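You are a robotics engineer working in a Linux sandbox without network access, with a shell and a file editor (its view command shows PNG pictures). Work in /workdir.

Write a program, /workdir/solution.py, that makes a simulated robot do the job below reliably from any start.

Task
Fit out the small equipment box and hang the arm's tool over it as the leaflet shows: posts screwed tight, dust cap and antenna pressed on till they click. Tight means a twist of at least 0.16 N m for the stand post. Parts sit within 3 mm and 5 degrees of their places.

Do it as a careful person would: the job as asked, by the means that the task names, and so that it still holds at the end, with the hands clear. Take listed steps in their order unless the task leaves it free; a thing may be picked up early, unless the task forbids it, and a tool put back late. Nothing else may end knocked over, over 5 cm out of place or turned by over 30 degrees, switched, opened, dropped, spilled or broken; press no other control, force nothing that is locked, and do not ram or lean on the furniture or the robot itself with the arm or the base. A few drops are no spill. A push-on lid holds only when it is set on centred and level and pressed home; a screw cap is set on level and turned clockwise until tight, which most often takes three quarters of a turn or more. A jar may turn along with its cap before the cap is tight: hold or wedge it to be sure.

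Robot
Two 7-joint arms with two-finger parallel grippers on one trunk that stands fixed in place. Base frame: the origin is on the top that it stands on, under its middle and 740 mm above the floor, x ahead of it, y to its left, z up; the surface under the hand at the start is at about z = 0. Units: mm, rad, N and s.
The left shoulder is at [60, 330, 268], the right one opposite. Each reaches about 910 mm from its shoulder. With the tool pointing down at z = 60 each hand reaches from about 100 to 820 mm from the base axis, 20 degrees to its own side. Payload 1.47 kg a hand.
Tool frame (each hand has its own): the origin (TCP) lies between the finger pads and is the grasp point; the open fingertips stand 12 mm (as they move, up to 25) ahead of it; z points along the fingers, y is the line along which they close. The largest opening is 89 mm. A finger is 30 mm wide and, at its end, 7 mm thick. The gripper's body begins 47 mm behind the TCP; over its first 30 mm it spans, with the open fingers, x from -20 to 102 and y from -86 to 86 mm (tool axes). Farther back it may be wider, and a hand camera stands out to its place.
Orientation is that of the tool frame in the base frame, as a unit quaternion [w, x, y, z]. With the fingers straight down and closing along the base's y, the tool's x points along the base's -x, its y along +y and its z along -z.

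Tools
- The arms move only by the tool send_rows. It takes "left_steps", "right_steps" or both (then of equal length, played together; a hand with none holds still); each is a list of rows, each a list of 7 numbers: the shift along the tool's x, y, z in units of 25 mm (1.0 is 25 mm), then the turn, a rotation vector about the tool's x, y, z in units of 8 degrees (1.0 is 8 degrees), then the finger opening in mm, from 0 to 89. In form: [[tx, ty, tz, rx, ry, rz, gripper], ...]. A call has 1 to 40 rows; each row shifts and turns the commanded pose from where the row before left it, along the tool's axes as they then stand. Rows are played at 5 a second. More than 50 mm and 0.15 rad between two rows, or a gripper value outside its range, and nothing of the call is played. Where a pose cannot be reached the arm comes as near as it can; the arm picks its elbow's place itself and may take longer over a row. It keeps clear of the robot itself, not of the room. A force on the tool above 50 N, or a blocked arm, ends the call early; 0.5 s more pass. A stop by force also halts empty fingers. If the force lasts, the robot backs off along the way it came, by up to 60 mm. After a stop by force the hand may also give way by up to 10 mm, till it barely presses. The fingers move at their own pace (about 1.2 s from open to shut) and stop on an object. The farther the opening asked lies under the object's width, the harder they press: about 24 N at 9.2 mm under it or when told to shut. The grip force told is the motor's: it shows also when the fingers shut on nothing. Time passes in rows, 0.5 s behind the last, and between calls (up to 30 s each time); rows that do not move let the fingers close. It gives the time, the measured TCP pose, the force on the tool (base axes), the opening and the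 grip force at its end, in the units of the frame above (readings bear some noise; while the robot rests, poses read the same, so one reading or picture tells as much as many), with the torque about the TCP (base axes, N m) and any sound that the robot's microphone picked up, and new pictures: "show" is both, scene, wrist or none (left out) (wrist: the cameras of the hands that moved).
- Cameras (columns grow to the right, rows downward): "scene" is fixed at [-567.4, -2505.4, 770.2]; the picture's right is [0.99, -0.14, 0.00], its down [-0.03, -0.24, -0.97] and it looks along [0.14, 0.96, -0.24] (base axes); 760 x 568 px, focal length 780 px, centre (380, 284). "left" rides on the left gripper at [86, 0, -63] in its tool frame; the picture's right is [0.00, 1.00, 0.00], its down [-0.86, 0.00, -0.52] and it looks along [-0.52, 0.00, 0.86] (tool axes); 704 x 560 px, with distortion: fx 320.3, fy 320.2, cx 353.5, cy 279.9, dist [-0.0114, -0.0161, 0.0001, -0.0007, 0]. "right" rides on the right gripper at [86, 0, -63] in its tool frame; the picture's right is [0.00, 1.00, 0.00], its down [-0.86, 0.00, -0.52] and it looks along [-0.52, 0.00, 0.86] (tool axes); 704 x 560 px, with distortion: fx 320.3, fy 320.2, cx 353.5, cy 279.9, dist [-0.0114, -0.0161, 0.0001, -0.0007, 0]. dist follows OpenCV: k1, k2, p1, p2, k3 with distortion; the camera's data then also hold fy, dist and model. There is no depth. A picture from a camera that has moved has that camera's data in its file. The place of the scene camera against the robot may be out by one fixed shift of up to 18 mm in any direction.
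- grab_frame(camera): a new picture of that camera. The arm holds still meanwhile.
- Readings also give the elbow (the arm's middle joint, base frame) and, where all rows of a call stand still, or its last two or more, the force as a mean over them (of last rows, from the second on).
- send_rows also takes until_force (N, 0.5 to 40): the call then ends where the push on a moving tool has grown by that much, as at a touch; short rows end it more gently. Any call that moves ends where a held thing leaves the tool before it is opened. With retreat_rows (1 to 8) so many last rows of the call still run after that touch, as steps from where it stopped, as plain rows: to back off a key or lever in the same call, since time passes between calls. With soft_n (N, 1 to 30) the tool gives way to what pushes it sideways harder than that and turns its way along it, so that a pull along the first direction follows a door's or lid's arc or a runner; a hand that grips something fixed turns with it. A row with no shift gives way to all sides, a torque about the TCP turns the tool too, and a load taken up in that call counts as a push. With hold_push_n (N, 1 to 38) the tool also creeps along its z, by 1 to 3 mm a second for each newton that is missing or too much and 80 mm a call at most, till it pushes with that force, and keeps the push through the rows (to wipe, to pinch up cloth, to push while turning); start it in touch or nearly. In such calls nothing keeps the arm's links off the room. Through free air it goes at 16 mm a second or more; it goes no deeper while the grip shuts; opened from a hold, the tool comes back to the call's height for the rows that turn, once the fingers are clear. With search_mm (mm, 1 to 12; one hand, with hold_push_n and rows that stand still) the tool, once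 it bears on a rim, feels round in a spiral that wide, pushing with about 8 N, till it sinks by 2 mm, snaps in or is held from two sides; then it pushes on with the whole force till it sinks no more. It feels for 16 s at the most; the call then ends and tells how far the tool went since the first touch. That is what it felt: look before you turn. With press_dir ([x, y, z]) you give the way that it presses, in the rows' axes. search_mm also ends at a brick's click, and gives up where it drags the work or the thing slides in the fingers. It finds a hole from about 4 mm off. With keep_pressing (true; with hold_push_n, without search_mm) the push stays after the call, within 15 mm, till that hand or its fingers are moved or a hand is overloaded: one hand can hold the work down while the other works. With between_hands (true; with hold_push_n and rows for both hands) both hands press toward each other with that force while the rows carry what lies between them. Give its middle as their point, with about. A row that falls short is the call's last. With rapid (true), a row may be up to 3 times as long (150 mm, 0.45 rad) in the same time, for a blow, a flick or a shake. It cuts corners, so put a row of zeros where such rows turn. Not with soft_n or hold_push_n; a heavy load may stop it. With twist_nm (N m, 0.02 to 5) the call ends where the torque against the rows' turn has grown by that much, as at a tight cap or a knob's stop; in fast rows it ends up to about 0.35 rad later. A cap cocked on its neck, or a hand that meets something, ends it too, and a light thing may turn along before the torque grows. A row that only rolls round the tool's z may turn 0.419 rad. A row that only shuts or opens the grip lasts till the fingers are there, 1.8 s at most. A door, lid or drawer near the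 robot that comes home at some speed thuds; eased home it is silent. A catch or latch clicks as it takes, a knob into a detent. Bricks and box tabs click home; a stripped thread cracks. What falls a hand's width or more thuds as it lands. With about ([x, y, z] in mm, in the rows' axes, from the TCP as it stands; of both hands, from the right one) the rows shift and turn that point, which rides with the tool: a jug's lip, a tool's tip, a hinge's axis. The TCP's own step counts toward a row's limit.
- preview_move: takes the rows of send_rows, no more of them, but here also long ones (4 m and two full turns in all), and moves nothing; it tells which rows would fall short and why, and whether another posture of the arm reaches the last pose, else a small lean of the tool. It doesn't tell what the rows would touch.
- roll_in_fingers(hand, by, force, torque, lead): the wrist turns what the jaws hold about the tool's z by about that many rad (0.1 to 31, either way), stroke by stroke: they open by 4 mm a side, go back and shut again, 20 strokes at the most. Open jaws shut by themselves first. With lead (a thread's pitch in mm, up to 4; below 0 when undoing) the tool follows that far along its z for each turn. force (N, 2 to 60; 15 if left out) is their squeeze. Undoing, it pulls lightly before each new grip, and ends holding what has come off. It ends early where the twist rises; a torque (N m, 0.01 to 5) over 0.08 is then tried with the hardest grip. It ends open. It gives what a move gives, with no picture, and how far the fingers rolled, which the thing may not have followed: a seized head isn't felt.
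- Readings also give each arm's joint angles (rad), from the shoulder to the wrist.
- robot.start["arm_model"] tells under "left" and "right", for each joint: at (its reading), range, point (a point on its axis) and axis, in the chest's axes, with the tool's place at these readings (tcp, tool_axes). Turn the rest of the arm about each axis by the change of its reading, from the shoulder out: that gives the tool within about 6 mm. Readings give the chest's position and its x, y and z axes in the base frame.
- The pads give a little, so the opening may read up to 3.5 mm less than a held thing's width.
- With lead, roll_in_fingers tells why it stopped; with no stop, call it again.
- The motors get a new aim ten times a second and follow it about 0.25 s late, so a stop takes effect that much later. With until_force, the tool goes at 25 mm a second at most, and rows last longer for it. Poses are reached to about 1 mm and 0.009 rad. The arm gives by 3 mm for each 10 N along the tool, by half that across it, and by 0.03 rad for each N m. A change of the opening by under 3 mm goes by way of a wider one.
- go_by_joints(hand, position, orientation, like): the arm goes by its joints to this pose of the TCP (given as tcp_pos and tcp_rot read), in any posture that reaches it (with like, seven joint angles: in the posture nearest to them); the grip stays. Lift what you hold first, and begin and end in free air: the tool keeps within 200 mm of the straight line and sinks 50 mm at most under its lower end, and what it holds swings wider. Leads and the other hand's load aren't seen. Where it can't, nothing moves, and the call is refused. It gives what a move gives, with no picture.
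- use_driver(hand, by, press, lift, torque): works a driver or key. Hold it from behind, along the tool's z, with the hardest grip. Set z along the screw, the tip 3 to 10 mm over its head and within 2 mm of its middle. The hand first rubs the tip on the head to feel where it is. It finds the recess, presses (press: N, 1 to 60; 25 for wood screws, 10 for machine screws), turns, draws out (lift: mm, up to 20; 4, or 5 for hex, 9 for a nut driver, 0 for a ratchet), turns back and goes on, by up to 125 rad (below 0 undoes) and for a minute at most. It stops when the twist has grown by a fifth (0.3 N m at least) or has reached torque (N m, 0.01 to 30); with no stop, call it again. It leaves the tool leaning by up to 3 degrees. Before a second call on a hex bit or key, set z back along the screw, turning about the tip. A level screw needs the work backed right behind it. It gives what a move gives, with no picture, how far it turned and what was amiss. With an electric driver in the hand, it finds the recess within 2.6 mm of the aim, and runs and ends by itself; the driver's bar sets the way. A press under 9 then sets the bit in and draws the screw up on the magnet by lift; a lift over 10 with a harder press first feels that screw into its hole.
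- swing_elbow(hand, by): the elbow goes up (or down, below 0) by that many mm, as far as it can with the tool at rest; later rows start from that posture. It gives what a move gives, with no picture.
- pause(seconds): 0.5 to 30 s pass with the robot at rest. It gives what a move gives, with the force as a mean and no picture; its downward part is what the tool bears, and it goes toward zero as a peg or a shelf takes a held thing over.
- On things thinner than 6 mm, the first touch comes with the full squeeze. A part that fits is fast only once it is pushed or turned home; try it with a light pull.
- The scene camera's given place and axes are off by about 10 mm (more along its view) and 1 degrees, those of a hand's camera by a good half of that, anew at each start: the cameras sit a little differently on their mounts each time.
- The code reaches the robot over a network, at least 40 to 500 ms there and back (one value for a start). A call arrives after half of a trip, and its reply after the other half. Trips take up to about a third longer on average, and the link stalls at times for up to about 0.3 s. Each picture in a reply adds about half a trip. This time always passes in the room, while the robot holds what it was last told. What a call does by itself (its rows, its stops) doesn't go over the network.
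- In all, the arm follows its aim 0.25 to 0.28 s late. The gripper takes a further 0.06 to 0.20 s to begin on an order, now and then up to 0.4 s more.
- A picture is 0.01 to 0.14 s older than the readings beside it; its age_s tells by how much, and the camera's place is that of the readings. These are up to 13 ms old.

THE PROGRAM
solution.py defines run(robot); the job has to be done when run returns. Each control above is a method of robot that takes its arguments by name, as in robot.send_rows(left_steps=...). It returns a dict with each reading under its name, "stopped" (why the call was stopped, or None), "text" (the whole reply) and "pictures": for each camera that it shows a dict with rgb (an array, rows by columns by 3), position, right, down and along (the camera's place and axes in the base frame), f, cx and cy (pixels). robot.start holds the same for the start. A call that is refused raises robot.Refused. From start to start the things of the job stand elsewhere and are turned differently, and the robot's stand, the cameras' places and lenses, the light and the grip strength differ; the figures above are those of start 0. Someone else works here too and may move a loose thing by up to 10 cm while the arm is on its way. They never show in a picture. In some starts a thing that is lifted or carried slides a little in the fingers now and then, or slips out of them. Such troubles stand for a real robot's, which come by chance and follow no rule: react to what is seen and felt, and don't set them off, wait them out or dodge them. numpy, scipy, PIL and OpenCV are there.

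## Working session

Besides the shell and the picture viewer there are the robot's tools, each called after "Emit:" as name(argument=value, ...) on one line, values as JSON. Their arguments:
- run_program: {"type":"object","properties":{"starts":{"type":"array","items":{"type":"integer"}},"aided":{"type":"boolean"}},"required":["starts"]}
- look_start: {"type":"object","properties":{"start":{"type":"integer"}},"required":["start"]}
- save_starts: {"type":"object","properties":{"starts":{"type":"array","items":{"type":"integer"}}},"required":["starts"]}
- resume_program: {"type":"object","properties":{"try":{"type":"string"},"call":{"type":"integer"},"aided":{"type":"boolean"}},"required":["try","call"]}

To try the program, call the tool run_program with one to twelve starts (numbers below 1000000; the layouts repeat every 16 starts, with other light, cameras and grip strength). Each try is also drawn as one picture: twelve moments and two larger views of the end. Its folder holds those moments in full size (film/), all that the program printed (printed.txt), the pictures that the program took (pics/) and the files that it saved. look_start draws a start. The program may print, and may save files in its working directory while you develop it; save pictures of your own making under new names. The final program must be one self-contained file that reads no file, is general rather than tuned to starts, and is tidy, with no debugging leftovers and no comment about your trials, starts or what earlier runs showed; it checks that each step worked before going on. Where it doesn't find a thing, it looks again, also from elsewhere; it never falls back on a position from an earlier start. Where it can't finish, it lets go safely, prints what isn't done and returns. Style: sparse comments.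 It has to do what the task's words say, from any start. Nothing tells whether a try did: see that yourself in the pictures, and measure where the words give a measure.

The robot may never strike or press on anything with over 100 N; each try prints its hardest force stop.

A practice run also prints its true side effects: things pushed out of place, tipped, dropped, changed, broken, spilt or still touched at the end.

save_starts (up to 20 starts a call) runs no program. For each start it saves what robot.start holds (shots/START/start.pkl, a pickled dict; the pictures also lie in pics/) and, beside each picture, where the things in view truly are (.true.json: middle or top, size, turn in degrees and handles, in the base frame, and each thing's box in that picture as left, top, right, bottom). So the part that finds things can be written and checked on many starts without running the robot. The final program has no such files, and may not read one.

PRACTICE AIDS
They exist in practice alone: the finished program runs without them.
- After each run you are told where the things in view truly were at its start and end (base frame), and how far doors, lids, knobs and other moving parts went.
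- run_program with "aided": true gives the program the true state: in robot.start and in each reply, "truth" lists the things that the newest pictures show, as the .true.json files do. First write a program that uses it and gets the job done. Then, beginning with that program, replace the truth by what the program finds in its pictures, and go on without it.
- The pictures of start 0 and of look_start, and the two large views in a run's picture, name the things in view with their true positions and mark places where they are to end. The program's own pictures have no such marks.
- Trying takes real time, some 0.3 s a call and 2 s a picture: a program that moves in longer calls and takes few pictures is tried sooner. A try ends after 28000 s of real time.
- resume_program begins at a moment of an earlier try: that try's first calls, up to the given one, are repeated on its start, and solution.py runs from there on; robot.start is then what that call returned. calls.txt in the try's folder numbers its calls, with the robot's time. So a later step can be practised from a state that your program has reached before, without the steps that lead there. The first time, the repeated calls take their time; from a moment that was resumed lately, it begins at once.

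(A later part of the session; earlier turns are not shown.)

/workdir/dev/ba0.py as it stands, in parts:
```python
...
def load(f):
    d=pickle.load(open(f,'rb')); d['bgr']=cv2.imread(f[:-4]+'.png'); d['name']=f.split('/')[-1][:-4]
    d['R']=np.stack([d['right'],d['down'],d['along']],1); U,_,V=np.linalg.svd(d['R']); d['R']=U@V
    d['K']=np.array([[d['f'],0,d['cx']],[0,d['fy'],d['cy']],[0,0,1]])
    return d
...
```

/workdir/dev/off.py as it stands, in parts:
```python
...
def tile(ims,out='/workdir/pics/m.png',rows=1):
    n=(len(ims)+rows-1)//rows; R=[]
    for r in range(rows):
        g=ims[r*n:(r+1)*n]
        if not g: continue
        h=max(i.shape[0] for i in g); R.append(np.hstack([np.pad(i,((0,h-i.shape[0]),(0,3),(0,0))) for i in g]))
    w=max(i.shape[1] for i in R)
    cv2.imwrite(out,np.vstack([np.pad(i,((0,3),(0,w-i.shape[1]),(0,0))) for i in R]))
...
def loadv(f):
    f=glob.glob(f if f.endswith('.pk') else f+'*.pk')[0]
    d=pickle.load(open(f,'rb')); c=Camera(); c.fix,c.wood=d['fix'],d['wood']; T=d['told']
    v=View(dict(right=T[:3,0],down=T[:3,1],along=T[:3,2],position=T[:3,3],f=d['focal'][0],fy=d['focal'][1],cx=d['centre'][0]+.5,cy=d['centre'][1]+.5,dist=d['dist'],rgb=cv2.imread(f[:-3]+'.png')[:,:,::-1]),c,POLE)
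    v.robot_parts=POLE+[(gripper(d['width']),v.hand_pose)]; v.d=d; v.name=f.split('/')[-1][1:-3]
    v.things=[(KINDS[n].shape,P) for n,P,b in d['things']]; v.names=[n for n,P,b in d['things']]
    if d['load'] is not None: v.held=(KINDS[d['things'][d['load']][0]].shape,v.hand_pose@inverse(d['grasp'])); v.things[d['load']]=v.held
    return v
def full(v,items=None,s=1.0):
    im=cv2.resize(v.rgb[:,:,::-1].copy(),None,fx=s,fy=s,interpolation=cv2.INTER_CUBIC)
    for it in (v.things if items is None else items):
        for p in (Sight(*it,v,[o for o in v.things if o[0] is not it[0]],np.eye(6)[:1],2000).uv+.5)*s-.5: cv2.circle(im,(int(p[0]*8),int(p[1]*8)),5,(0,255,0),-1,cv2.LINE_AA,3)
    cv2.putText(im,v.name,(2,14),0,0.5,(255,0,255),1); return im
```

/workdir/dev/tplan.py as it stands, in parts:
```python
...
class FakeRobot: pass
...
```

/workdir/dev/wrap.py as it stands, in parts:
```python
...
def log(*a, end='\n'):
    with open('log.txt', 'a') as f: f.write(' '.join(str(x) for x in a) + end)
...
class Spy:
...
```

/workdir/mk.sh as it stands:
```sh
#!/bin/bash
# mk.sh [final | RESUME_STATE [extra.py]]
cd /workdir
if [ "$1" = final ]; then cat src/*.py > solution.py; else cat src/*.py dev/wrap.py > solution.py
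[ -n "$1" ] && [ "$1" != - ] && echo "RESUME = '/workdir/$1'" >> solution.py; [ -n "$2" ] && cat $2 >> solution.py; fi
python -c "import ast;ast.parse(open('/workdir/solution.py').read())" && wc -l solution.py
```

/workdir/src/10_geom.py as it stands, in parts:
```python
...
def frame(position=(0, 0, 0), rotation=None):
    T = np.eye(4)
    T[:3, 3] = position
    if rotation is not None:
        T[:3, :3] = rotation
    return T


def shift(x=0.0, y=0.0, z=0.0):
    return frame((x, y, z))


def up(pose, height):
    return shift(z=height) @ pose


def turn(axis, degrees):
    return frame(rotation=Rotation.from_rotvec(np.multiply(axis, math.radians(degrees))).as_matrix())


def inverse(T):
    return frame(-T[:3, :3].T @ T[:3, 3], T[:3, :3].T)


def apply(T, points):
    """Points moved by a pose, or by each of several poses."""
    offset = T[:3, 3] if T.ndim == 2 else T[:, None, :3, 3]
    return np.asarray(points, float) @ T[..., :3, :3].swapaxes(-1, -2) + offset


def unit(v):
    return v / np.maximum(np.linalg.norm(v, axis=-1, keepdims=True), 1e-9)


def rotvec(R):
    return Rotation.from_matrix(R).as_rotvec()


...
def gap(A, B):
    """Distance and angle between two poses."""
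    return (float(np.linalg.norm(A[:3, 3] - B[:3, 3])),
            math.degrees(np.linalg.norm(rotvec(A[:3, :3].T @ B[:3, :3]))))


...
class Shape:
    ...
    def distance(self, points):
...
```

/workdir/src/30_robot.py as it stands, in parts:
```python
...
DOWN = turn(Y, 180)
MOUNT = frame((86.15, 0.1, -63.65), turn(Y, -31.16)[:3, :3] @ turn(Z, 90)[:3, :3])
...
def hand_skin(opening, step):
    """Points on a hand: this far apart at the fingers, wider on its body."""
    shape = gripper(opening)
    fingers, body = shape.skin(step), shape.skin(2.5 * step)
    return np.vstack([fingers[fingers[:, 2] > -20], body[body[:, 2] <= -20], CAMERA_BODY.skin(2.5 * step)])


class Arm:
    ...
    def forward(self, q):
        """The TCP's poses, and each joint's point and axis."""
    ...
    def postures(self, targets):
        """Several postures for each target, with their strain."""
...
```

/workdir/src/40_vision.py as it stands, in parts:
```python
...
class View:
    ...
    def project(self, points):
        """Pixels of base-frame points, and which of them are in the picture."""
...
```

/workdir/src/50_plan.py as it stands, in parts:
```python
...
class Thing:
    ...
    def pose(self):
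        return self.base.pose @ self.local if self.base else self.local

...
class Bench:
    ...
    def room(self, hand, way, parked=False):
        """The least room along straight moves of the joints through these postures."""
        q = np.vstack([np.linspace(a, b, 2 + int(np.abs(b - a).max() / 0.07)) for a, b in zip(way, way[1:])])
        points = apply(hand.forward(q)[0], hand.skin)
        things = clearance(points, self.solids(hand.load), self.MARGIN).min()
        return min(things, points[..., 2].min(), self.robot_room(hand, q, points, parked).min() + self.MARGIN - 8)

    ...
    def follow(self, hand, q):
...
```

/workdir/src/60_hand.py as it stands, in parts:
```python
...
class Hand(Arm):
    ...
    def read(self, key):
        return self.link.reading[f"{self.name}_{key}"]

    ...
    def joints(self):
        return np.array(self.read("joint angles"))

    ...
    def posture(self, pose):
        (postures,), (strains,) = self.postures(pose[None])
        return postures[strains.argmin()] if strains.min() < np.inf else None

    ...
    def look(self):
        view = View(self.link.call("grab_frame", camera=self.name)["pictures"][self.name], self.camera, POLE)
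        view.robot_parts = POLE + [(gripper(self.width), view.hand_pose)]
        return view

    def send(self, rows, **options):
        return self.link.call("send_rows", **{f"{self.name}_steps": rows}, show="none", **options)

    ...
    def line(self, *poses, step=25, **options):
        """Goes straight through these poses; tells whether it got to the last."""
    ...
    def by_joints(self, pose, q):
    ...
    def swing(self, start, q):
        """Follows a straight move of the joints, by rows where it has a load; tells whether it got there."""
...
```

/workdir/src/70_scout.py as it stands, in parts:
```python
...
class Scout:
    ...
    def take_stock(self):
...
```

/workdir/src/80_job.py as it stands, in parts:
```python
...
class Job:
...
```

```bash
cd /workdir && grep -A32 "carry oblong" runs/023_start7/log.txt | head -36 | cut -c1-200; cat runs/021_start4/log.txt runs/020_start4/log.txt | cut -c1-200 | head -40
```

```text
+ carry oblong nest (204.2 -211.4 0) y41 l0 right tilt 15 w77 cost 3.5+5.5+0.6  flip #127 cpu 72
. #128 send r t385 (309 106.8 178.3) F(-0.3 -0.3 0.6) w87.1 
. #129 go_b r t386 (309 107.3 218.5) F(-0.3 -0.6 -0.1) w87.1 
. #130 go_b r t388 (299.8 207.5 302.6) F(-0.2 0.7 0.3) w87.1 
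. #131 go_b r t390 (407.1 62.5 331.1) F(0.5 0 0.6) w87.1 
. #132 go_b r t392 (190.1 -195.5 220.8) F(0.4 0 0.3) w87.1 
. #133 go_b r t393 (189.5 -195.3 100.3) F(0.1 0.1 -0.8) w87.1 
- 030r refit oblong nest 0.66 by (-0.5 0.3 0) true(0.3 0.1 0) y41
. #135 send r t396 (197 -205.4 53.2) F(-0.8 -0.1 -0.3) w87.1 
- 031r refit oblong nest 0.57 by (0.2 -0.2 0) true(0.1 0.3 0) y41
. #137 send r t399 (200.4 -209.2 36) F(-0.9 -0.2 0.8) w87.1 
. #138 send r t400 (203.6 -209.8 24.3) F(-0.4 0.4 0.9) w87.1 
. #139 send r t402 (203.5 -209.8 24.4) F(-0.6 -0.6 0.5) w76.9 
. #140 send r t405 (203.4 -210 83.5) F(-0.1 -0.2 -1.7) w76.9 
. #141 send r t407 (203.7 -209.7 202.3) F(-0.5 0.1 -1.2) w76.9 
. #142 send r t409 (204.1 -210.5 242.7) F(-0.2 0.3 -1.4) w76.9 
. #143 send r t418 (362.6 68 310.9) F(-0.1 -0.1 -1.7) w76.9 
. #144 send r t421 (310.8 -79.3 229.1) F(0.4 -0.3 -1.1) w76.9 
! swing right True load (1 -0.4 0.1 2.4 2.9 -1.2 -1.1) -> (0.7 -0.2 0 2.3 0.2 1.3 -2.5) got (1.3 -0.3 -0.6 2.3 0 1.3 -2.4)
. #145 send r t423 (310.7 -79.1 149.1) F(0.3 -0.6 -1.9) w76.9 
! swing right True load (0.7 -0.2 0 2.3 0.2 1.3 -2.5) -> (0.7 -0.1 0 2.4 0.2 1.1 -2.6) got (1.3 -0.2 -0.6 2.4 0.1 1.1 -2.5)
- 032r inhand 0.65 (was 0.43) (-0.7 0.1 0.7)/-0.5 true(-0.1 0.1 0.6) y-90
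. 032r confirm box True by (0.1 0 0) true(0.2 0.6 0) y-90
. #147 send r t426 (311 -80.4 119.7) F(-0.6 0.6 -1.3) w76.9 
- 033r inhand 0.67 (was 0.67) (0 0 0)/0.0 true(0.1 0.2 0.2) y-90
. 033r confirm box True by (0.4 0.7 0) true(-0.2 -0.1 0) y-90
. #149 send r t427 (311 -78.3 112.7) F(0.7 0.3 -1.4) w76.9 
- #150 send r t428 (310.8 -78.2 110.7) F(-0.6 -0.4 -1.3) w76.9  TOUCH
- #151 send r t430 (313.2 -77 109.1) F(-3 -2.4 7.6) w76.9 {'hold_push_n': 9}
! #152 send r t446 (303.1 -75 107.7) F(-0.5 1.4 4.4) w76.9 {'hold_push_n': 10, 'search_mm': 4} the right tool went since the first touch: [-10.4, 1.8, -1.4]
. #153 send r t449 (303.5 -76.4 147.5) F(-0.8 -0.7 -1.7) w76.9 
! TROUBLE Changed the oblong nest did not go in
. #154 send r t451 (311.7 -79.6 147) F(-0.1 -0.3 -1.3) w76.9 
--
+ carry oblong nest (298.5 -459.3 0) y-0 l0 right tilt 0 w77 cost 2.0+2.6+0.5   #182 cpu 78
. #183 send r t530 (299.6 -482.1 100.6) F(0.3 -0.4 -0.9) w85.5 
+ at (0.7 -0.1 0.2 1.5 -2.1 -0.3 0.3) (331.3 -201.7 628.5) (-0.5 -0.3 0 1.9 0 1.6 -1.6)
+ base REF stray 60 sink 0 to (0.6 -0.2 0.1 2.2 -1.4 0.5 -0.5) it found no way there; nothing moved
+ right away REF stray 60 sink 0 to (0.6 -0.2 0.1 2.2 -1.4 0.5 -0.5) it found no way there; nothing moved
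+ r rows True (-0.2 0 0.2 0 0.1 0 0) (0.4 -0.2 0.3 2.2 -1.3 0.5 -0.5)
+ from goal ok stray 1 sink 0 to (0.6 -0.2 0.1 2.2 -1.4 0.5 -0.5) got (0.6 -0.2 0.1 2.2 -1.4 0.5 -0.5)
+ back REF stray 61 sink 0 to (0.7 -0.1 0.2 1.5 -2.1 -0.3 0.3) it found no way there; nothing moved
+ to q0 REF stray 61 sink 0 to (0.7 -0.1 0.2 1.5 -2.1 -0.3 0.3) it found no way there; nothing moved
+ r0 rows True (-0.1 0 0 0 0.1 0 -0.1) (0.7 -0.1 0.2 1.6 -2 -0.3 0.2)
+ again REF stray 57 sink 0 to (0.6 -0.2 0.1 2.2 -1.4 0.5 -0.5) it found no way there; nothing moved
+ open ok stray 58 sink 0 to (0.6 -0.2 0.1 2.2 -1.4 0.5 -0.5) got (0.6 -0.2 0.1 2.2 -1.4 0.5 -0.5)
+ back ok stray 60 sink 0 to (0.7 -0.1 0.2 1.5 -2.1 -0.3 0.3) got (0.6 -0.1 0.2 1.6 -2 -0.3 0.2)
+ shut ok stray 58 sink 0 to (0.6 -0.2 0.1 2.2 -1.4 0.5 -0.5) got (0.6 -0.2 0.1 2.2 -1.4 0.5 -0.5)
+ back ok stray 60 sink 0 to (0.7 -0.1 0.2 1.5 -2.1 -0.3 0.3) got (0.6 -0.1 0.2 1.6 -2 -0.3 0.2)
+ at (0.7 -0.1 0.2 1.5 -2.1 -0.3 0.3) (331.3 -201.7 628.5) (-0.5 -0.3 0 1.9 0 1.6 -1.6)
+ f1 REF stray 60 sink 0 to (0.6 -0.2 0.1 2.2 -1.4 0.5 -0.5) it found no way there; nothing moved
+ f0.8 REF stray 38 sink 0 to (0.6 -0.2 0.1 2.1 -1.5 0.3 -0.3) it found no way there; nothing moved
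+ f0.6 REF stray 21 sink 0 to (0.6 -0.1 0.1 1.9 -1.7 0.2 -0.2) it found no way there; nothing moved
+ f0.4 ok stray 9 sink 0 to (0.7 -0.1 0.1 1.8 -1.8 0 0) got (0.6 -0.1 0.2 1.8 -1.8 0 0)
+ back ok stray 9 sink 0 to (0.7 -0.1 0.2 1.5 -2.1 -0.3 0.3) got (0.7 -0.1 0.2 1.5 -2.1 -0.3 0.3)
+ f0.2 ok stray 2 sink 0 to (0.7 -0.1 0.2 1.7 -2 -0.1 0.1) got (0.6 -0.1 0.3 1.7 -2 -0.2 0.1)
+ back ok stray 2 sink 0 to (0.7 -0.1 0.2 1.5 -2.1 -0.3 0.3) got (0.7 -0.1 0.2 1.5 -2.1 -0.3 0.3)
+ pure REF stray 26 sink 0 to (0.7 -0.1 0.2 1.5 -2.1 0.6 0.3) it found no way there; nothing moved
+ pure ok stray 12 sink 0 to (0.7 -0.1 0.2 1.5 -2.1 0.3 0.3) got (0.6 -0.1 0.2 1.5 -2.1 0.3 0.3)
+ back ok stray 12 sink 0 to (0.7 -0.1 0.2 1.5 -2.1 -0.3 0.3) got (0.7 -0.1 0.2 1.5 -2.1 -0.3 0.3)
+ pure ok stray 3 sink 0 to (0.7 -0.1 0.2 1.5 -2.1 0 0.3) got (0.7 -0.1 0.2 1.5 -2.1 0 0.3)
+ back ok stray 3 sink 0 to (0.7 -0.1 0.2 1.5 -2.1 -0.3 0.3) got (0.7 -0.1 0.1 1.5 -2.1 -0.3 0.3)
+ pure ok stray 0 sink 0 to (0.7 -0.1 0.2 1.5 -2.1 -0.2 0.3) got (0.7 -0.1 0.2 1.5 -2.1 -0.2 0.2)
+ back ok stray 0 sink 0 to (0.7 -0.1 0.2 1.5 -2.1 -0.3 0.3) got (0.7 -0.1 0.2 1.5 -2.1 -0.3 0.3)
+ nolike REF stray 60 sink 0 to (0.6 -0.2 0.1 2.2 -1.4 0.5 -0.5) it found no way there; nothing moved
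+ j1 ok stray 1 sink 0 to (0.6 -0.1 0.2 1.5 -2.1 -0.3 0.3) got (0.6 -0.1 0.1 1.5 -2.1 -0.3 0.2)
+ back ok stray 1 sink 0 to (0.7 -0.1 0.2 1.5 -2.1 -0.3 0.3) got (0.7 -0.1 0.2 1.5 -2.1 -0.3 0.3)
+ j2 ok stray 1 sink 0 to (0.7 -0.2 0.2 1.5 -2.1 -0.3 0.3) got (0.6 -0.2 0.2 1.5 -2.1 -0.3 0.2)
+ back ok stray 2 sink 0 to (0.7 -0.1 0.2 1.5 -2.1 -0.3 0.3) got (0.6 -0.1 0.2 1.5 -2 -0.3 0.2)
+ j4 ok stray 31 sink 0 to (0.7 -0.1 0.2 2.2 -2.1 -0.3 0.3) got (0.6 -0.1 0.3 2.2 -2 -0.3 0.2)
+ back ok stray 30 sink 0 to (0.7 -0.1 0.2 1.5 -2.1 -0.3 0.3) got (0.7 -0.1 0.2 1.5 -2.1 -0.3 0.3)
+ j5 ok stray 8 sink 0 to (0.7 -0.1 0.2 1.5 -1.4 -0.3 0.3) got (0.7 -0.1 0.1 1.5 -1.4 -0.3 0.3)
+ back ok stray 8 sink 0 to (0.7 -0.1 0.2 1.5 -2.1 -0.3 0.3) got (0.7 -0.1 0.2 1.6 -2 -0.3 0.2)
+ j7 ok stray 0 sink 0 to (0.7 -0.1 0.2 1.5 -2.1 -0.3 -0.5) got (0.8 -0.1 0.1 1.5 -2.2 -0.3 -0.4)
+ back ok stray 0 sink 0 to (0.7 -0.1 0.2 1.5 -2.1 -0.3 0.3) got (0.6 -0.1 0.3 1.6 -2 -0.3 0.2)
```

```bash
cd /workdir && export OMP_NUM_THREADS=1 OPENBLAS_NUM_THREADS=1 && grep -h "TOUCH\|search" runs/023_start0/log.txt runs/023_start6/log.txt | grep "w76" | cut -c1-150; grep -h "inhand.*y-\?90" runs/023_start0/log.txt runs/023_start6/log.txt | head -12 | cut -c1-30 | tr '\n' ' '; cat > /tmp/a.py <<'E'
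exec(open('/workdir/dev/off.py').read())
ims=[]
for f,dz in (('023_start7/v033',110.7),('023_start0/v033',110),('023_start6/v037',110)):
    v=loadv('/workdir/runs/'+f); H=v.hand_pose; H=up(H,dz-H[2,3]); print(f,v.d['load'],H[:3,:3].round(2).tolist(),H[:3,3])
    for n,(sh,T) in zip(v.names,v.things):
        if n=='post':
            top=apply(inverse(H),apply(T,[(0,0,123),(0,0,105)])); print('  post top in tool',top.round(0).tolist(), 'gap',sh.distance(apply(inverse(T)@H,hand_skin(77,3))).min().round(1))
    ims.append(full(v,s=0.8))
tile(ims[:2])
E
python /tmp/a.py
```

```text
- #149 send r t414 (312 -177.2 110.3) F(0.1 0.1 -2.1) w76.9  TOUCH
! #152 send r t434 (303.4 -171.4 106.3) F(-2.4 1 7.3) w76.9 {'hold_push_n': 10, 'search_mm': 4} the right tool went since the first touch: [-8.8, 5.3,
- #158 send r t443 (311.1 -178.2 110.4) F(0.3 -0.8 -1.5) w76.9  TOUCH
! #160 send r t462 (306.1 -178.1 105.8) F(-2.2 -2.4 7.8) w76.9 {'hold_push_n': 10, 'search_mm': 4} the right tool went since the first touch: [-6.9, -
- #166 send r t471 (311.5 -176.2 111.6) F(0.5 0.3 -0.4) w76.9  TOUCH
! #168 send r t490 (308.5 -176.3 110.8) F(-4 -4.6 9.2) w76.9 {'hold_push_n': 10, 'search_mm': 4} the right tool went since the first touch: [-5.1, -0.
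- #177 send r t510 (318.4 -559.6 22.4) F(0.1 0 0.6) w76.9  TOUCH
- #202 send r t624 (210.3 -76 110.3) F(-0.8 -0.5 0.7) w76.8  TOUCH
! #204 send r t642 (195 -72.3 107) F(1.6 -3 7.3) w76.8 {'hold_push_n': 10, 'search_mm': 4} the right tool went since the first touch: [-15.9, 3.4, -2.
- #210 send r t651 (208.8 -77 111.5) F(0.2 0.1 -0.8) w76.8  TOUCH
! #212 send r t670 (196 -76.4 106.6) F(0.7 -2 5.8) w76.8 {'hold_push_n': 10, 'search_mm': 4} the right tool went since the first touch: [-14.9, -0.4, 
- #218 send r t680 (208.9 -76.9 111.6) F(-0.5 -0.5 -0.7) w76.8  TOUCH
! #221 send r t693 (198.8 -68.5 106) F(-1.6 -2 5.7) w76.8 {'hold_push_n': 10, 'search_mm': 4} the right tool went since the first touch: [-11.4, 9.1, 
- #229 send r t712 (501.6 -359.9 22.6) F(-1 0.3 1.2) w76.8  TOUCH
- #252 send r t764 (210 -77.8 94.9) F(1.2 -0.2 -2) w76.9  TOUCH
- 032r inhand 0.57 (was 0.55)  - 033r inhand 0.60 (was 0.59)  - 034r inhand 0.56 (was 0.54)  - 035r inhand 0.55 (was 0.56)  - 036r inhand 0.66 (was 0.54)  - 037r inhand 0.67 (was 0.68)  - 042r inhand 0.58 (was 0.57)  - 043r inhand 0.62 (was 0.61)  - 057r inhand 0.77 (was 0.75)  - 058r inhand 0.76 (was 0.77)  - 062l inhand 0.66 (was 0.38)  - 063l inhand 0.68 (was 0.66)  023_start7/v033 10 [[-0.97, 0.0, -0.26], [0.0, 1.0, 0.0], [0.26, 0.0, -0.97]] [310.87 -80.36 110.7 ]
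  post top in tool [[-60.0, 175.0, -101.0], [-65.0, 175.0, -84.0]] gap 93.9
  post top in tool [[-60.0, 5.0, -102.0], [-65.0, 5.0, -84.0]] gap 14.2
023_start0/v033 10 [[-0.97, -0.0, -0.26], [-0.0, 1.0, 0.0], [0.26, 0.0, -0.97]] [ 311.16 -178.22  110.  ]
  post top in tool [[-60.0, 173.0, -102.0], [-65.0, 173.0, -84.0]] gap 92.4
  post top in tool [[-60.0, 4.0, -102.0], [-65.0, 4.0, -84.0]] gap 14.1
023_start6/v037 10 [[-0.96, 0.0, -0.27], [0.0, 1.0, 0.0], [0.27, 0.0, -0.96]] [209.41 -77.19 110.  ]
  post top in tool [[-61.0, 3.0, -103.0], [-66.0, 3.0, -86.0]] gap 15.2
  post top in tool [[-60.0, 173.0, -102.0], [-65.0, 173.0, -85.0]] gap 91.9
```

View /workdir/pics/m.png

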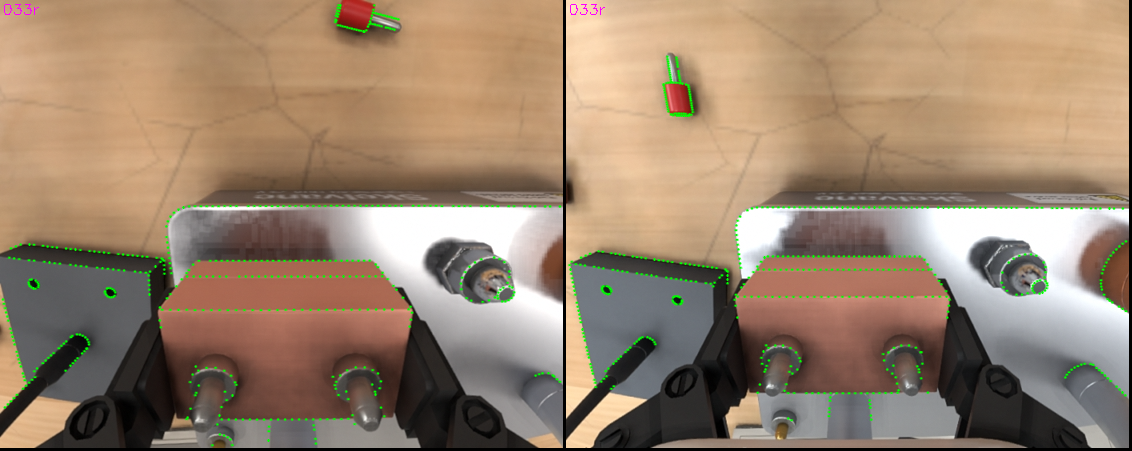

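```bash
cd /workdir && cat > dev/x_load.py <<'E'
def run(robot):
    robot.start['arm_model'] = pickle.load(open('/workdir/runs/018_start4/start.pk', 'rb'))['arm_model']
    global RESUME
    RESUME = '/workdir/runs/018_start4/state9.pk'
    J = Job(Spy(robot)); J.scout.take_stock(); h, r = J.hands; h.opening = 0; B = J.bench
    rs = np.random.default_rng(0); rec = []
    def go(q):
        q0 = h.joints; P = h.forward(q[None])[0][0]; t = J.link.reading['clock']
        ok = h.by_joints(P, q); rec.append((q0, q, ok, h.joints, J.link.reading['clock'] - t, h.width)); return ok
    n = 0
    while n < 260:
        spread = rs.choice([0.3, 0.6, 1.0, 1.6])
        q = h.joints + spread * rs.uniform(-1, 1, 7) * [0.7, 0.5, 0.3, 0.6, 1.5, 1, 1.5]
        if rs.random() < 0.3: q[[0, 1, 2, 3]] = h.joints[:4]
        if not (-0.9 < q[0] < 1.0 and -0.8 < q[1] < 0.5 and abs(q[2]) < 0.6 and 0.9 < q[3] < 2.6 and abs(q[4]) < 3 and -1.2 < q[5] < 2.2 and abs(q[6]) < 3): continue
        pl = h.forward(np.linspace(h.joints, q, 12))[0][:, :3, 3]
        if pl[:, 2].min() < 400 or B.room(h, [h.joints, q]) < 30 or np.linalg.norm(pl - np.linspace(pl[0], pl[-1], 12), axis=1).max() > 120 or pl[:, 2].min() < pl[[0, -1], 2].min() - 25: continue
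        go(q); n += 1
        if h.width < 5: break
    pickle.dump(rec, open('rec.pk', 'wb'))
    # the right camera looks at the left hand
    q = h.posture(shift(420, 130, 430) @ turn(Z, 180) @ DOWN); h.load = None
    for k in range(3):
        if go(q): break
        h.swing(h.joints, q)
    eye = shift(420, -190, 530) @ turn(X, 90) @ turn(Z, 0) @ DOWN
    best = min(((s, qq) for a in range(0, 360, 30) for qs, ss in zip(*r.postures((eye @ turn(Z, a) @ inverse(MOUNT))[None])) for qq, s in zip(qs, ss)), key=first)
    log('+', best); r.swing(r.joints, best[1])
    out = []
    for k in range(4):
        v = r.look(); out.append((v.name, h.pose, h.joints, h.width))
        if k < 3: h.line(h.aim @ turn(Z, -60 if h.joints[6] > 0 or k and sign < 0 else 60) if k == 0 else h.aim @ turn(Z, 60 * sign))
        if k == 0: sign = np.sign(rotvec(out[0][1][:3, :3].T @ h.aim[:3, :3])[2])
    pickle.dump(out, open('out.pk', 'wb'))
E
sed -i 's/if k < 3: h.line(h.aim @ turn(Z, -60 if h.joints\[6\] > 0 or k and sign < 0 else 60) if k == 0 else h.aim @ turn(Z, 60 \* sign))/h.line(h.aim @ turn(Z, 50))/; /if k == 0: sign/d' dev/x_load.py; tail -5 dev/x_load.py; ./mk.sh - dev/x_load.py
```

```text
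    out = []
    for k in range(4):
        v = r.look(); out.append((v.name, h.pose, h.joints, h.width))
        h.line(h.aim @ turn(Z, 50))
    pickle.dump(out, open('out.pk', 'wb'))
1991 solution.py
```

Emit:
resume_program(try="018_start4", call=320)

```text
start 4: the simulator could not run this start; take another
```

```bash
cd /workdir; ls -la runs | tail -4; ls runs/024* 2>/dev/null; tail -5 runs/024*/log.txt 2>/dev/null | cut -c1-200
```

```text
drwxr-xr-x  4 agent agent 4096 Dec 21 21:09 023_start4
drwxr-xr-x  4 agent agent 4096 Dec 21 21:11 023_start6
drwxr-xr-x  4 agent agent 4096 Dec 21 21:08 023_start7
drwxr-xr-x  3 agent agent 4096 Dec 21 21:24 024_start4
log.txt
printed.txt
solution.py
- #176 go_b l t1124 (406.5 -7.9 774.5) F(-0.5 -0.3 -0.9) w15.8  stops so far: 3, the hardest at 53 N
- #177 go_b l t1126 (456.8 -30.8 620.7) F(0.1 -0.4 -0.6) w15.8  stops so far: 3, the hardest at 53 N
- #178 go_b l t1128 (353 -73.7 700) F(0.7 0.1 0) w15.8  stops so far: 3, the hardest at 53 N
- #179 go_b l t1129 (381.1 -67.8 729.8) F(0 -0.2 0.6) w15.8  stops so far: 3, the hardest at 53 N
! #180 go_b l t1133 (634.6 12.4 749.6) F(-0.4 0.8 -0.2) w15.8  stops so far: 3, the hardest at 53 N q (-1.6 -0.2 2 1.3 1 0.2 2) (0.2 0.1 0.4 1.4 0.3 0 2.5)
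```

```bash
cd /workdir && export OMP_NUM_THREADS=1 OPENBLAS_NUM_THREADS=1 && cat >> dev/wrap.py <<'E'
def watchdog(seconds=2400):
    import signal, threading
    def late():
        log('! WATCHDOG'); os._exit(3)
    t = threading.Timer(seconds, late); t.daemon = True; t.start()
_wrapped = run
def run(robot):
    watchdog(); _wrapped(robot)
E
grep -c REFUSED runs/024_start4/log.txt; grep -vc REFUSED runs/024_start4/log.txt; grep "force\|blocked\| q (" runs/024_start4/log.txt | cut -c1-260 | head; cat > /tmp/a.py <<'E'
__name__='m'
exec(open('/workdir/dev/tplan.py').read())
r=FakeRobot(); r.start=pickle.load(open('runs/018_start4/start.pk','rb')); h=Job(r).hands[0]
for l in open('runs/024_start4/log.txt'):
    if 'REFUSED' in l:
        g=re.findall(r'\(([^)]*)\)',l); q=np.array(g[1].split(),float); a=np.array(g[2].split(),float)
        P=h.forward(np.linspace(a,q,15))[0]; zs=P[:,2,:3]
        ang=lambda u,v:np.degrees(np.arccos(np.clip((u*v).sum(-1),-1,1)))
        print(a,q-a,'tilt',ang(zs[0],zs[-1]).round(),'ex',(ang(zs,zs[0])+ang(zs,zs[-1])-ang(zs[0],zs[-1])).max().round(),'rot',round(gap(P[0],P[-1])[1]))
E
python /tmp/a.py | head -60
```

```text
30
180
! #34 go_b l t851 (-28 858 639.7) F(-0.7 -1.1 -0.5) w15.8  stops so far: 1, the hardest at 50 N stopped (left hand): the force on the tool passed its limit at 50 N (the readings are from after the stop); the commanded pose is 
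! #35 go_b l t852 (-28.3 857.8 637.8) F(-1.6 -2.9 0.3) w15.8  stops so far: 2, the hardest at 53 N stopped (left hand): the force on the tool passed its limit at 53 N (the readings are from after the stop); the commanded pose is 
! #36 go_b l t854 (-21 845.5 640.6) F(-0.2 -1.4 -4.4) w15.8  stops so far: 3, the hardest at 53 N stopped (left hand): the arm was blocked; the commanded pose is now the measured one q (-0.9 -0.6 -0.6 1.9 -0.8 0.6 0.6) (-0.7 -0.5 -0.2 1.6 0.4 0.8 -0.8)
! #180 go_b l t1133 (634.6 12.4 749.6) F(-0.4 0.8 -0.2) w15.8  stops so far: 3, the hardest at 53 N q (-1.6 -0.2 2 1.3 1 0.2 2) (0.2 0.1 0.4 1.4 0.3 0 2.5)
[ 0.2  0.   0.6  1.2 -1.4 -0.6  1.1] [ 0.2  0.3 -0.1  0.2  0.8  0.6 -0.9] tilt 33.0 ex 4.0 rot 43
[ 0.2  0.   0.6  1.2 -1.4 -0.6  1.1] [ 0.1  0.3  0.   0.1  0.2  0.4 -0.7] tilt 17.0 ex 0.0 rot 29
[ 0.2  0.   0.6  1.2 -1.4 -0.6  1.1] [ 0.7 -0.2 -0.1  0.5  0.9  0.4  1.4] tilt 127.0 ex 3.0 rot 141
[ 0.2  0.   0.6  1.2 -1.4 -0.6  1.1] [ 0.2  0.2  0.  -0.2  0.3  0.3 -0.6] tilt 9.0 ex 0.0 rot 17
[ 0.2  0.   0.6  1.2 -1.4 -0.6  1.1] [ 0.3 -0.4  0.   0.5 -0.1  0.8  0.8] tilt 43.0 ex 0.0 rot 46
[ 0.5  0.3  0.5  1.5 -1.3 -0.5  1.3] [ 0.   0.   0.   0.  -0.8  0.4  0.6] tilt 19.0 ex 2.0 rot 27
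[ 0.5  0.3  0.5  1.5 -1.3 -0.5  1.3] [ 0.   0.   0.   0.   0.3  1.4 -0.6] tilt 55.0 ex 0.0 rot 80
[-0.1 -0.1 -0.3  1.6 -0.5 -0.1  0.3] [ 0.2  0.1 -0.1  0.1 -0.9 -0.3 -0.1] tilt 58.0 ex 0.0 rot 62
[-0.1 -0.2 -0.2  1.7 -0.8  0.1  0.2] [-0.6  0.4 -0.4 -0.5  1.5 -0.2  1.8] tilt 164.0 ex 15.0 rot 173
[ 0.3 -0.5 -0.2  1.4  0.7  0.3 -2.2] [ 0.   0.3  0.  -0.5  0.4 -0.6  1. ] tilt 79.0 ex 2.0 rot 87
[ 0.3 -0.5 -0.2  1.4  0.7  0.3 -2.2] [ 0.   0.   0.   0.  -0.8 -0.2 -0.8] tilt 73.0 ex 2.0 rot 92
[ 0.8 -0.7 -0.5  1.4  1.9  0.8 -0.2] [ 0.   0.   0.   0.   0.8 -1.6 -2.2] tilt 62.0 ex 18.0 rot 101
[-0.9 -0.3  0.2  1.7  0.3 -0.5 -2.5] [ 0.   0.   0.   0.   0.5 -0.5  0.9] tilt 73.0 ex 2.0 rot 80
[ 0.7  0.1  0.5  0.9  2.5 -0.3 -2.1] [ 0.   0.   0.   0.  -0.9  0.3  1.7] tilt 40.0 ex 0.0 rot 49
[-0.1  0.1  0.5  1.2  2.1 -0.9 -1.1] [ 0.   0.   0.   0.   0.6  1.6 -0.3] tilt 66.0 ex 2.0 rot 91
[ 0.  -0.1  0.6  1.4  2.4 -0.6 -0.6] [ 0.   0.1 -0.4  0.4 -0.3  0.3  1.8] tilt 80.0 ex 1.0 rot 89
[ 0.  -0.1  0.5  1.3  2.5 -0.8 -0.4] [ 0.3  0.3 -0.2 -0.1 -0.7  1.5  0.6] tilt 36.0 ex 7.0 rot 80
[-0.1  0.1  0.4  1.3  1.8 -0.6  1.5] [ 0.   0.   0.   0.6 -0.8 -0.1 -1.4] tilt 137.0 ex 0.0 rot 137
[ 0.   0.2  0.4  1.   1.9 -0.7  1.5] [-0.1 -0.5 -0.1  0.   0.1  0.9 -1.3] tilt 96.0 ex 2.0 rot 97
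[-0.9  0.3  0.4  1.2  2.1 -0.4  1.4] [ 0.2  0.   0.   0.3 -0.8  0.5  0.3] tilt 27.0 ex 2.0 rot 50
[-0.4  0.1  0.1  1.1  2.1 -0.1  2.4] [ 0.   0.   0.   0.  -1.  -0.9 -0.3] tilt 42.0 ex 6.0 rot 88
[-0.5 -0.2  0.2  1.3  2.8 -0.7  2.5] [ 0.4 -0.5  0.1  0.5 -1.4  0.1 -1.3] tilt 143.0 ex 5.0 rot 149
[-0.2 -0.3  0.1  1.3  2.4 -0.3  2.7] [ 0.   0.   0.   0.  -0.9 -0.1 -0.4] tilt 59.0 ex 1.0 rot 74
[ 0.  -0.2  0.2  1.1  1.9 -0.4  2.1] [ 0.2 -0.1  0.   0.  -0.4  0.2 -0.7] tilt 55.0 ex 1.0 rot 59
[ 0.  -0.2  0.2  1.1  1.9 -0.4  2.1] [ 0.   0.   0.   0.  -1.2  0.6  0.4] tilt 56.0 ex 1.0 rot 56
[ 0.  -0.2  0.2  1.1  1.9 -0.4  2.1] [ 0.   0.   0.   0.   0.6  0.5 -0.9] tilt 31.0 ex 1.0 rot 32
[ 0.8 -0.3 -0.1  1.2  2.3 -0.5  0.2] [ 0.2  0.2  0.2 -0.2 -0.3  0.9 -1.1] tilt 94.0 ex 2.0 rot 94
[ 0.7 -0.3 -0.1  1.2  1.8 -1.   1.5] [ 0.   0.   0.   0.  -0.2  0.9  0.1] tilt 37.0 ex 1.0 rot 52
[ 0.5 -0.3  0.   1.5  2.  -0.3  2.2] [ 0.   0.   0.   0.  -0.2 -0.3 -2.2] tilt 127.0 ex 2.0 rot 137
[ 0.7 -0.4  0.1  1.6  1.5  0.   1.8] [-0.3  0.3 -0.1 -0.4 -0.9 -0.5  0.1] tilt 36.0 ex 1.0 rot 73
```

```bash
cd /workdir && cat > dev/x_hand.py <<'E'
def run(robot):
    watchdog(400)
    J = Job(Spy(robot)); h, r = J.hands
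    r.swing(r.joints, r.parked)
    q = h.posture(shift(400, 130, 400) @ turn(Z, 180) @ DOWN); h.swing(h.joints, q)
    eye = shift(400, -170, 520) @ turn(X, 90) @ DOWN
    best = min(((s, qq) for a in range(0, 360, 30) for qs, ss in zip(*r.postures((eye @ turn(Z, a) @ inverse(MOUNT))[None])) for qq, s in zip(qs, ss)), key=first)
    log('+', best); r.swing(r.joints, best[1])
    out = []
    for k in range(4):
        v = r.look(); out.append((v.name, h.pose, h.joints, h.width))
        h.line(h.aim @ turn(Z, 45))
    pickle.dump(out, open('out.pk', 'wb'))
E
./mk.sh - dev/x_hand.py
```

```text
1979 solution.py
```

Emit:
run_program(starts=[0], aided=true)

```text
start 0: the program ran to its end; ended at 22 s after 11 calls; force stops 0; side effects: none; picture: runs/025_start0/film.png
truly, at the start (base frame, mm): small round nest middle [206.0, 51.0, 27.0], turned -157.0 degrees; small oblong nest middle [196.0, -168.0, 27.0], turned -98.0 degrees; red lock pin middle [260.0, -417.0, 8.0], turned 78.0 degrees; red lock pin middle [193.0, -300.0, 8.0], turned 92.0 degrees; tool bridge middle [364.0, 141.0, 6.0], turned -9.0 degrees; gripper tool middle [121.0, 198.0, 65.0], turned 66.0 degrees; yellow dust cap middle [552.0, 174.0, 10.0], turned 166.0 degrees; stub antenna middle [403.0, -354.0, 77.0], turned -98.0 degrees; stand post middle [458.0, -322.0, 88.0], turned -98.0 degrees; stand post middle [447.0, -401.0, 88.0], turned -98.0 degrees; small equipment box middle [360.0, -90.0, 50.0], turned -90.0 degrees; peg block middle [403.0, -354.0, 19.0], turned -98.0 degrees; tool stand leaflet middle [621.0, -88.0, 133.0], turned -87.0 degrees; transit cradle middle [340.0, 270.0, 53.0], turned -90.0 degrees
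truly, at the end (base frame, mm): small round nest middle [206.0, 51.0, 27.0], turned -157.0 degrees; small oblong nest middle [196.0, -168.0, 27.0], turned -98.0 degrees; red lock pin middle [260.0, -417.0, 8.0], turned 78.0 degrees; red lock pin middle [193.0, -300.0, 8.0], turned 92.0 degrees; tool bridge middle [364.0, 141.0, 6.0], turned -9.0 degrees; gripper tool middle [121.0, 198.0, 65.0], turned 66.0 degrees; yellow dust cap middle [552.0, 174.0, 10.0], turned 166.0 degrees; stub antenna middle [403.0, -354.0, 77.0], turned -98.0 degrees; stand post middle [458.0, -322.0, 88.0], turned -98.0 degrees; stand post middle [447.0, -401.0, 88.0], turned -98.0 degrees; transit cradle middle [340.0, 270.0, 53.0], turned -90.0 degrees; small equipment box middle [360.0, -90.0, 50.0], turned -90.0 degrees; tool stand leaflet middle [621.0, -88.0, 133.0], turned -87.0 degrees
```

```bash
cd /workdir && export OMP_NUM_THREADS=1 OPENBLAS_NUM_THREADS=1 && cat > /tmp/a.py <<'E'
exec(open('/workdir/dev/off.py').read())
ims=[]
for n,P,q,w in pickle.load(open('runs/025_start0/out.pk','rb'))[:4]:
    v=loadv('/workdir/runs/025_start0/v'+n); im=v.rgb[:,:,::-1].copy()
    pts=np.array([(x,0,z) for x in range(-100,121,20) for z in range(-200,21,20)],float)
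    for p,uv in zip(pts,v.project(apply(P,pts))[0]): cv2.circle(im,tuple(int(a) for a in uv),1+int(p[0]==0 or p[2]==-100),(0,255,0) if p[0]<=0 else (255,0,255),-1)
    ims.append(im[60:500,140:580]); print(P[:3,0].round(2))
tile([cv2.resize(i,None,fx=1.3,fy=1.3) for i in ims],rows=2)
E
python /tmp/a.py
```

```text
[1. 0. 0.]
[ 0.71 -0.71 -0.  ]
[ 0. -1.  0.]
[-0.71 -0.71 -0.  ]
```

View /workdir/pics/m.png

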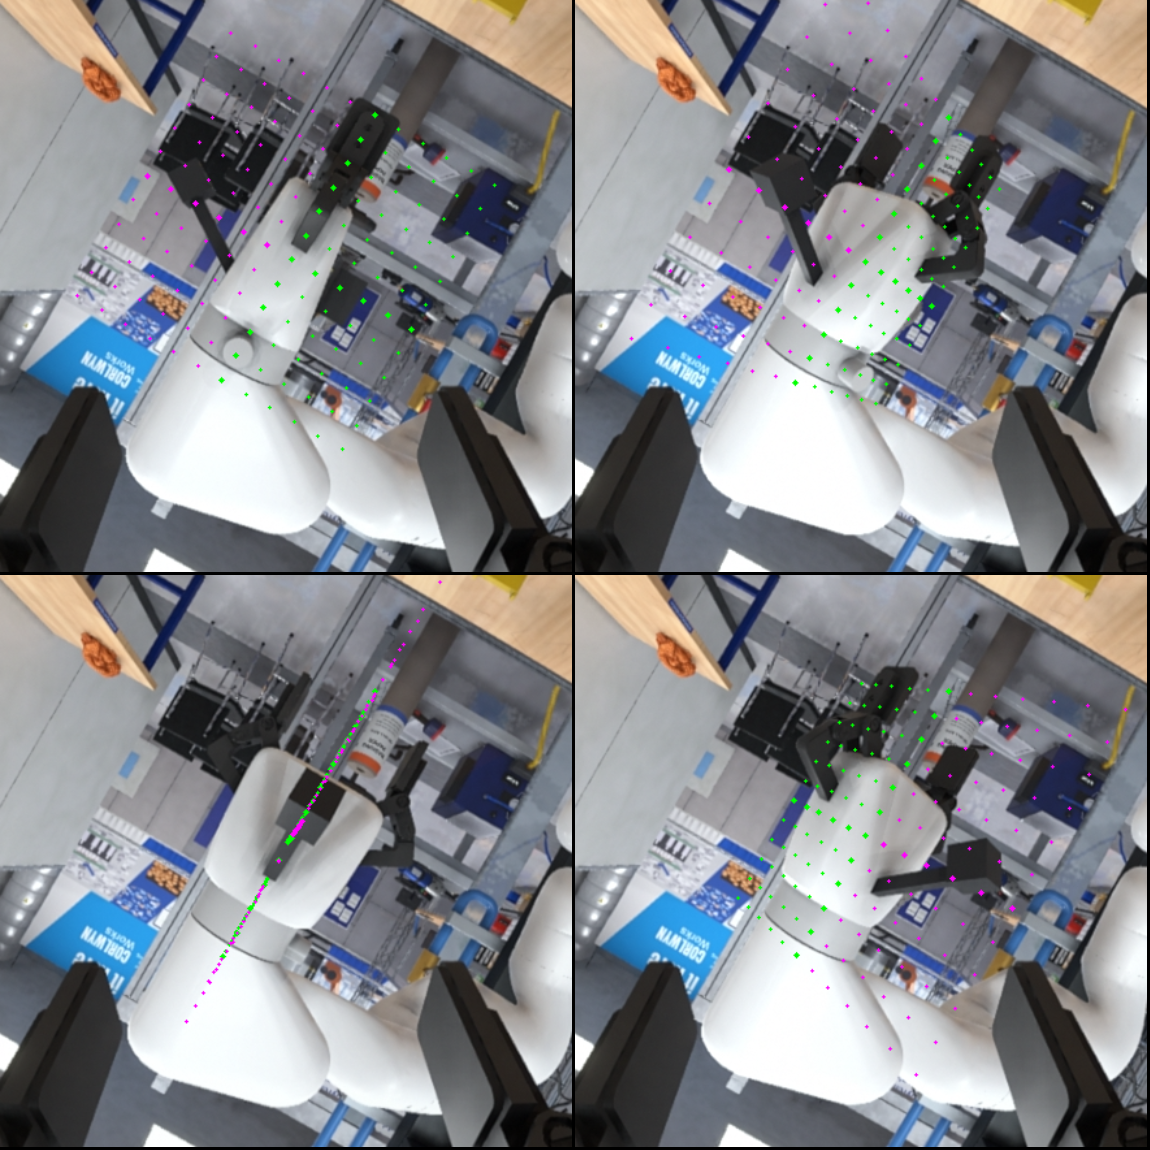

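```bash
cd /workdir && cat > dev/x_touch.py <<'E'
def run(robot):
    watchdog(500)
    global RESUME
    robot.start['arm_model'] = pickle.load(open('/workdir/runs/023_start7/start.pk', 'rb'))['arm_model']
    RESUME = '/workdir/runs/023_start7/state3.pk'
    J = Job(Spy(robot)); J.scout.take_stock(); l, h = J.hands; h.opening = 0; l.opening = l.width
    def mean():
        F, M = [], []
        for k in range(5):
            h.send([[0, 0, 0, 0, 0, 0, 0]] * 3); F.append(h.read('wrist_force')); M.append(h.read('moment'))
        return np.mean(F, 0), np.mean(M, 0) * 1000
    h.line(up(h.aim, 6)); F0, M0 = mean()
    h.line(up(h.aim, -9), step=2); F, M = mean(); F -= F0; M -= M0
    log('+ F', F, 'M', M, 'r', np.cross(F, M) / (F @ F), 'tcp', h.pose[:3, 3])
    spot = np.array([360, -75, 150.]); out = []
    for eye in ((360, 170, 300), (480, 130, 330)):
        z = unit(spot - eye); x = unit(np.cross(z, Z)); E = frame(eye, np.c_[x, np.cross(z, x), z])
        opts = [(s, qq) for a in range(0, 360, 30) for qs, ss in zip(*l.postures((E @ turn(Z, a) @ inverse(MOUNT))[None])) for qq, s in zip(qs, ss) if s < 9 and J.bench.room(l, [qq, qq]) > 20]
        if opts:
            try: J.bench.follow(l, min(opts, key=first)[1]); out.append((l.look().name, h.pose))
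            except Trouble: pass
    pickle.dump(out, open('out.pk', 'wb'))
    h.line(up(h.aim, 10))
E
./mk.sh - dev/x_touch.py
```

```text
1989 solution.py
```

Emit:
resume_program(try="023_start7", call=150)

```text
start 7: the program ran to its end; ended at 452 s after 20 calls; force stops 0; side effects: ts oblong is still touched; picture: runs/026_start7/film.png
truly, at the start (base frame, mm): small round nest middle [202.0, 131.0, 27.0], turned -56.0 degrees; small oblong nest middle [204.0, -211.0, 27.0], turned 41.0 degrees; red lock pin middle [412.0, -369.0, 8.0], turned -138.0 degrees; red lock pin middle [161.0, -25.0, 8.0], turned -14.0 degrees; tool bridge middle [391.0, 253.0, 6.0], turned 1.0 degrees; gripper tool middle [204.0, 426.0, 65.0], turned -106.0 degrees; yellow dust cap middle [102.0, 229.0, 10.0], turned 122.0 degrees; stub antenna middle [392.0, -246.0, 77.0], turned -96.0 degrees; stand post middle [446.0, -212.0, 88.0], turned -96.0 degrees; stand post middle [437.0, -291.0, 88.0], turned -96.0 degrees; small equipment box middle [360.0, 10.0, 50.0], turned -90.0 degrees; tool stand leaflet middle [604.0, -43.0, 133.0], turned -84.0 degrees; peg block middle [392.0, -246.0, 19.0], turned -96.0 degrees; transit cradle middle [340.0, 370.0, 53.0], turned -90.0 degrees
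truly, at the end (base frame, mm): small round nest middle [310.0, 108.0, 97.0], turned -11.0 degrees; small oblong nest middle [310.0, -79.0, 121.0], turned -90.0 degrees; red lock pin middle [412.0, -369.0, 8.0], turned -138.0 degrees; red lock pin middle [161.0, -25.0, 8.0], turned -14.0 degrees; tool bridge middle [391.0, 253.0, 6.0], turned 1.0 degrees; gripper tool middle [204.0, 426.0, 65.0], turned -106.0 degrees; yellow dust cap middle [102.0, 229.0, 10.0], turned 122.0 degrees; stub antenna middle [392.0, -246.0, 77.0], turned -96.0 degrees; stand post middle [396.0, -75.0, 132.0], turned -86.0 degrees; stand post middle [396.0, 95.0, 132.0], turned -49.0 degrees; small equipment box middle [360.0, 10.0, 50.0], turned -90.0 degrees; peg block middle [392.0, -246.0, 19.0], turned -96.0 degrees; tool stand leaflet middle [604.0, -43.0, 133.0], turned -84.0 degrees; transit cradle middle [340.0, 370.0, 53.0], turned -90.0 degrees
```

```bash
cd /workdir; grep "^[+!]" runs/026_start7/log.txt | cut -c1-200; python - <<'E'
import cv2,glob,numpy as np
F=sorted(glob.glob('/workdir/runs/026_start7/v*.png')); print(F)
cv2.imwrite('/workdir/pics/m.png',np.hstack([cv2.imread(f) for f in F]))
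E
```

```text
+ F [ 0.5 -0.6  3.9] M [  40. -326.  -50.] r [82.5 11.6 -9.7] tcp [312.2 -77.6 110.6]
['/workdir/runs/026_start7/v001l.png', '/workdir/runs/026_start7/v002l.png']
```

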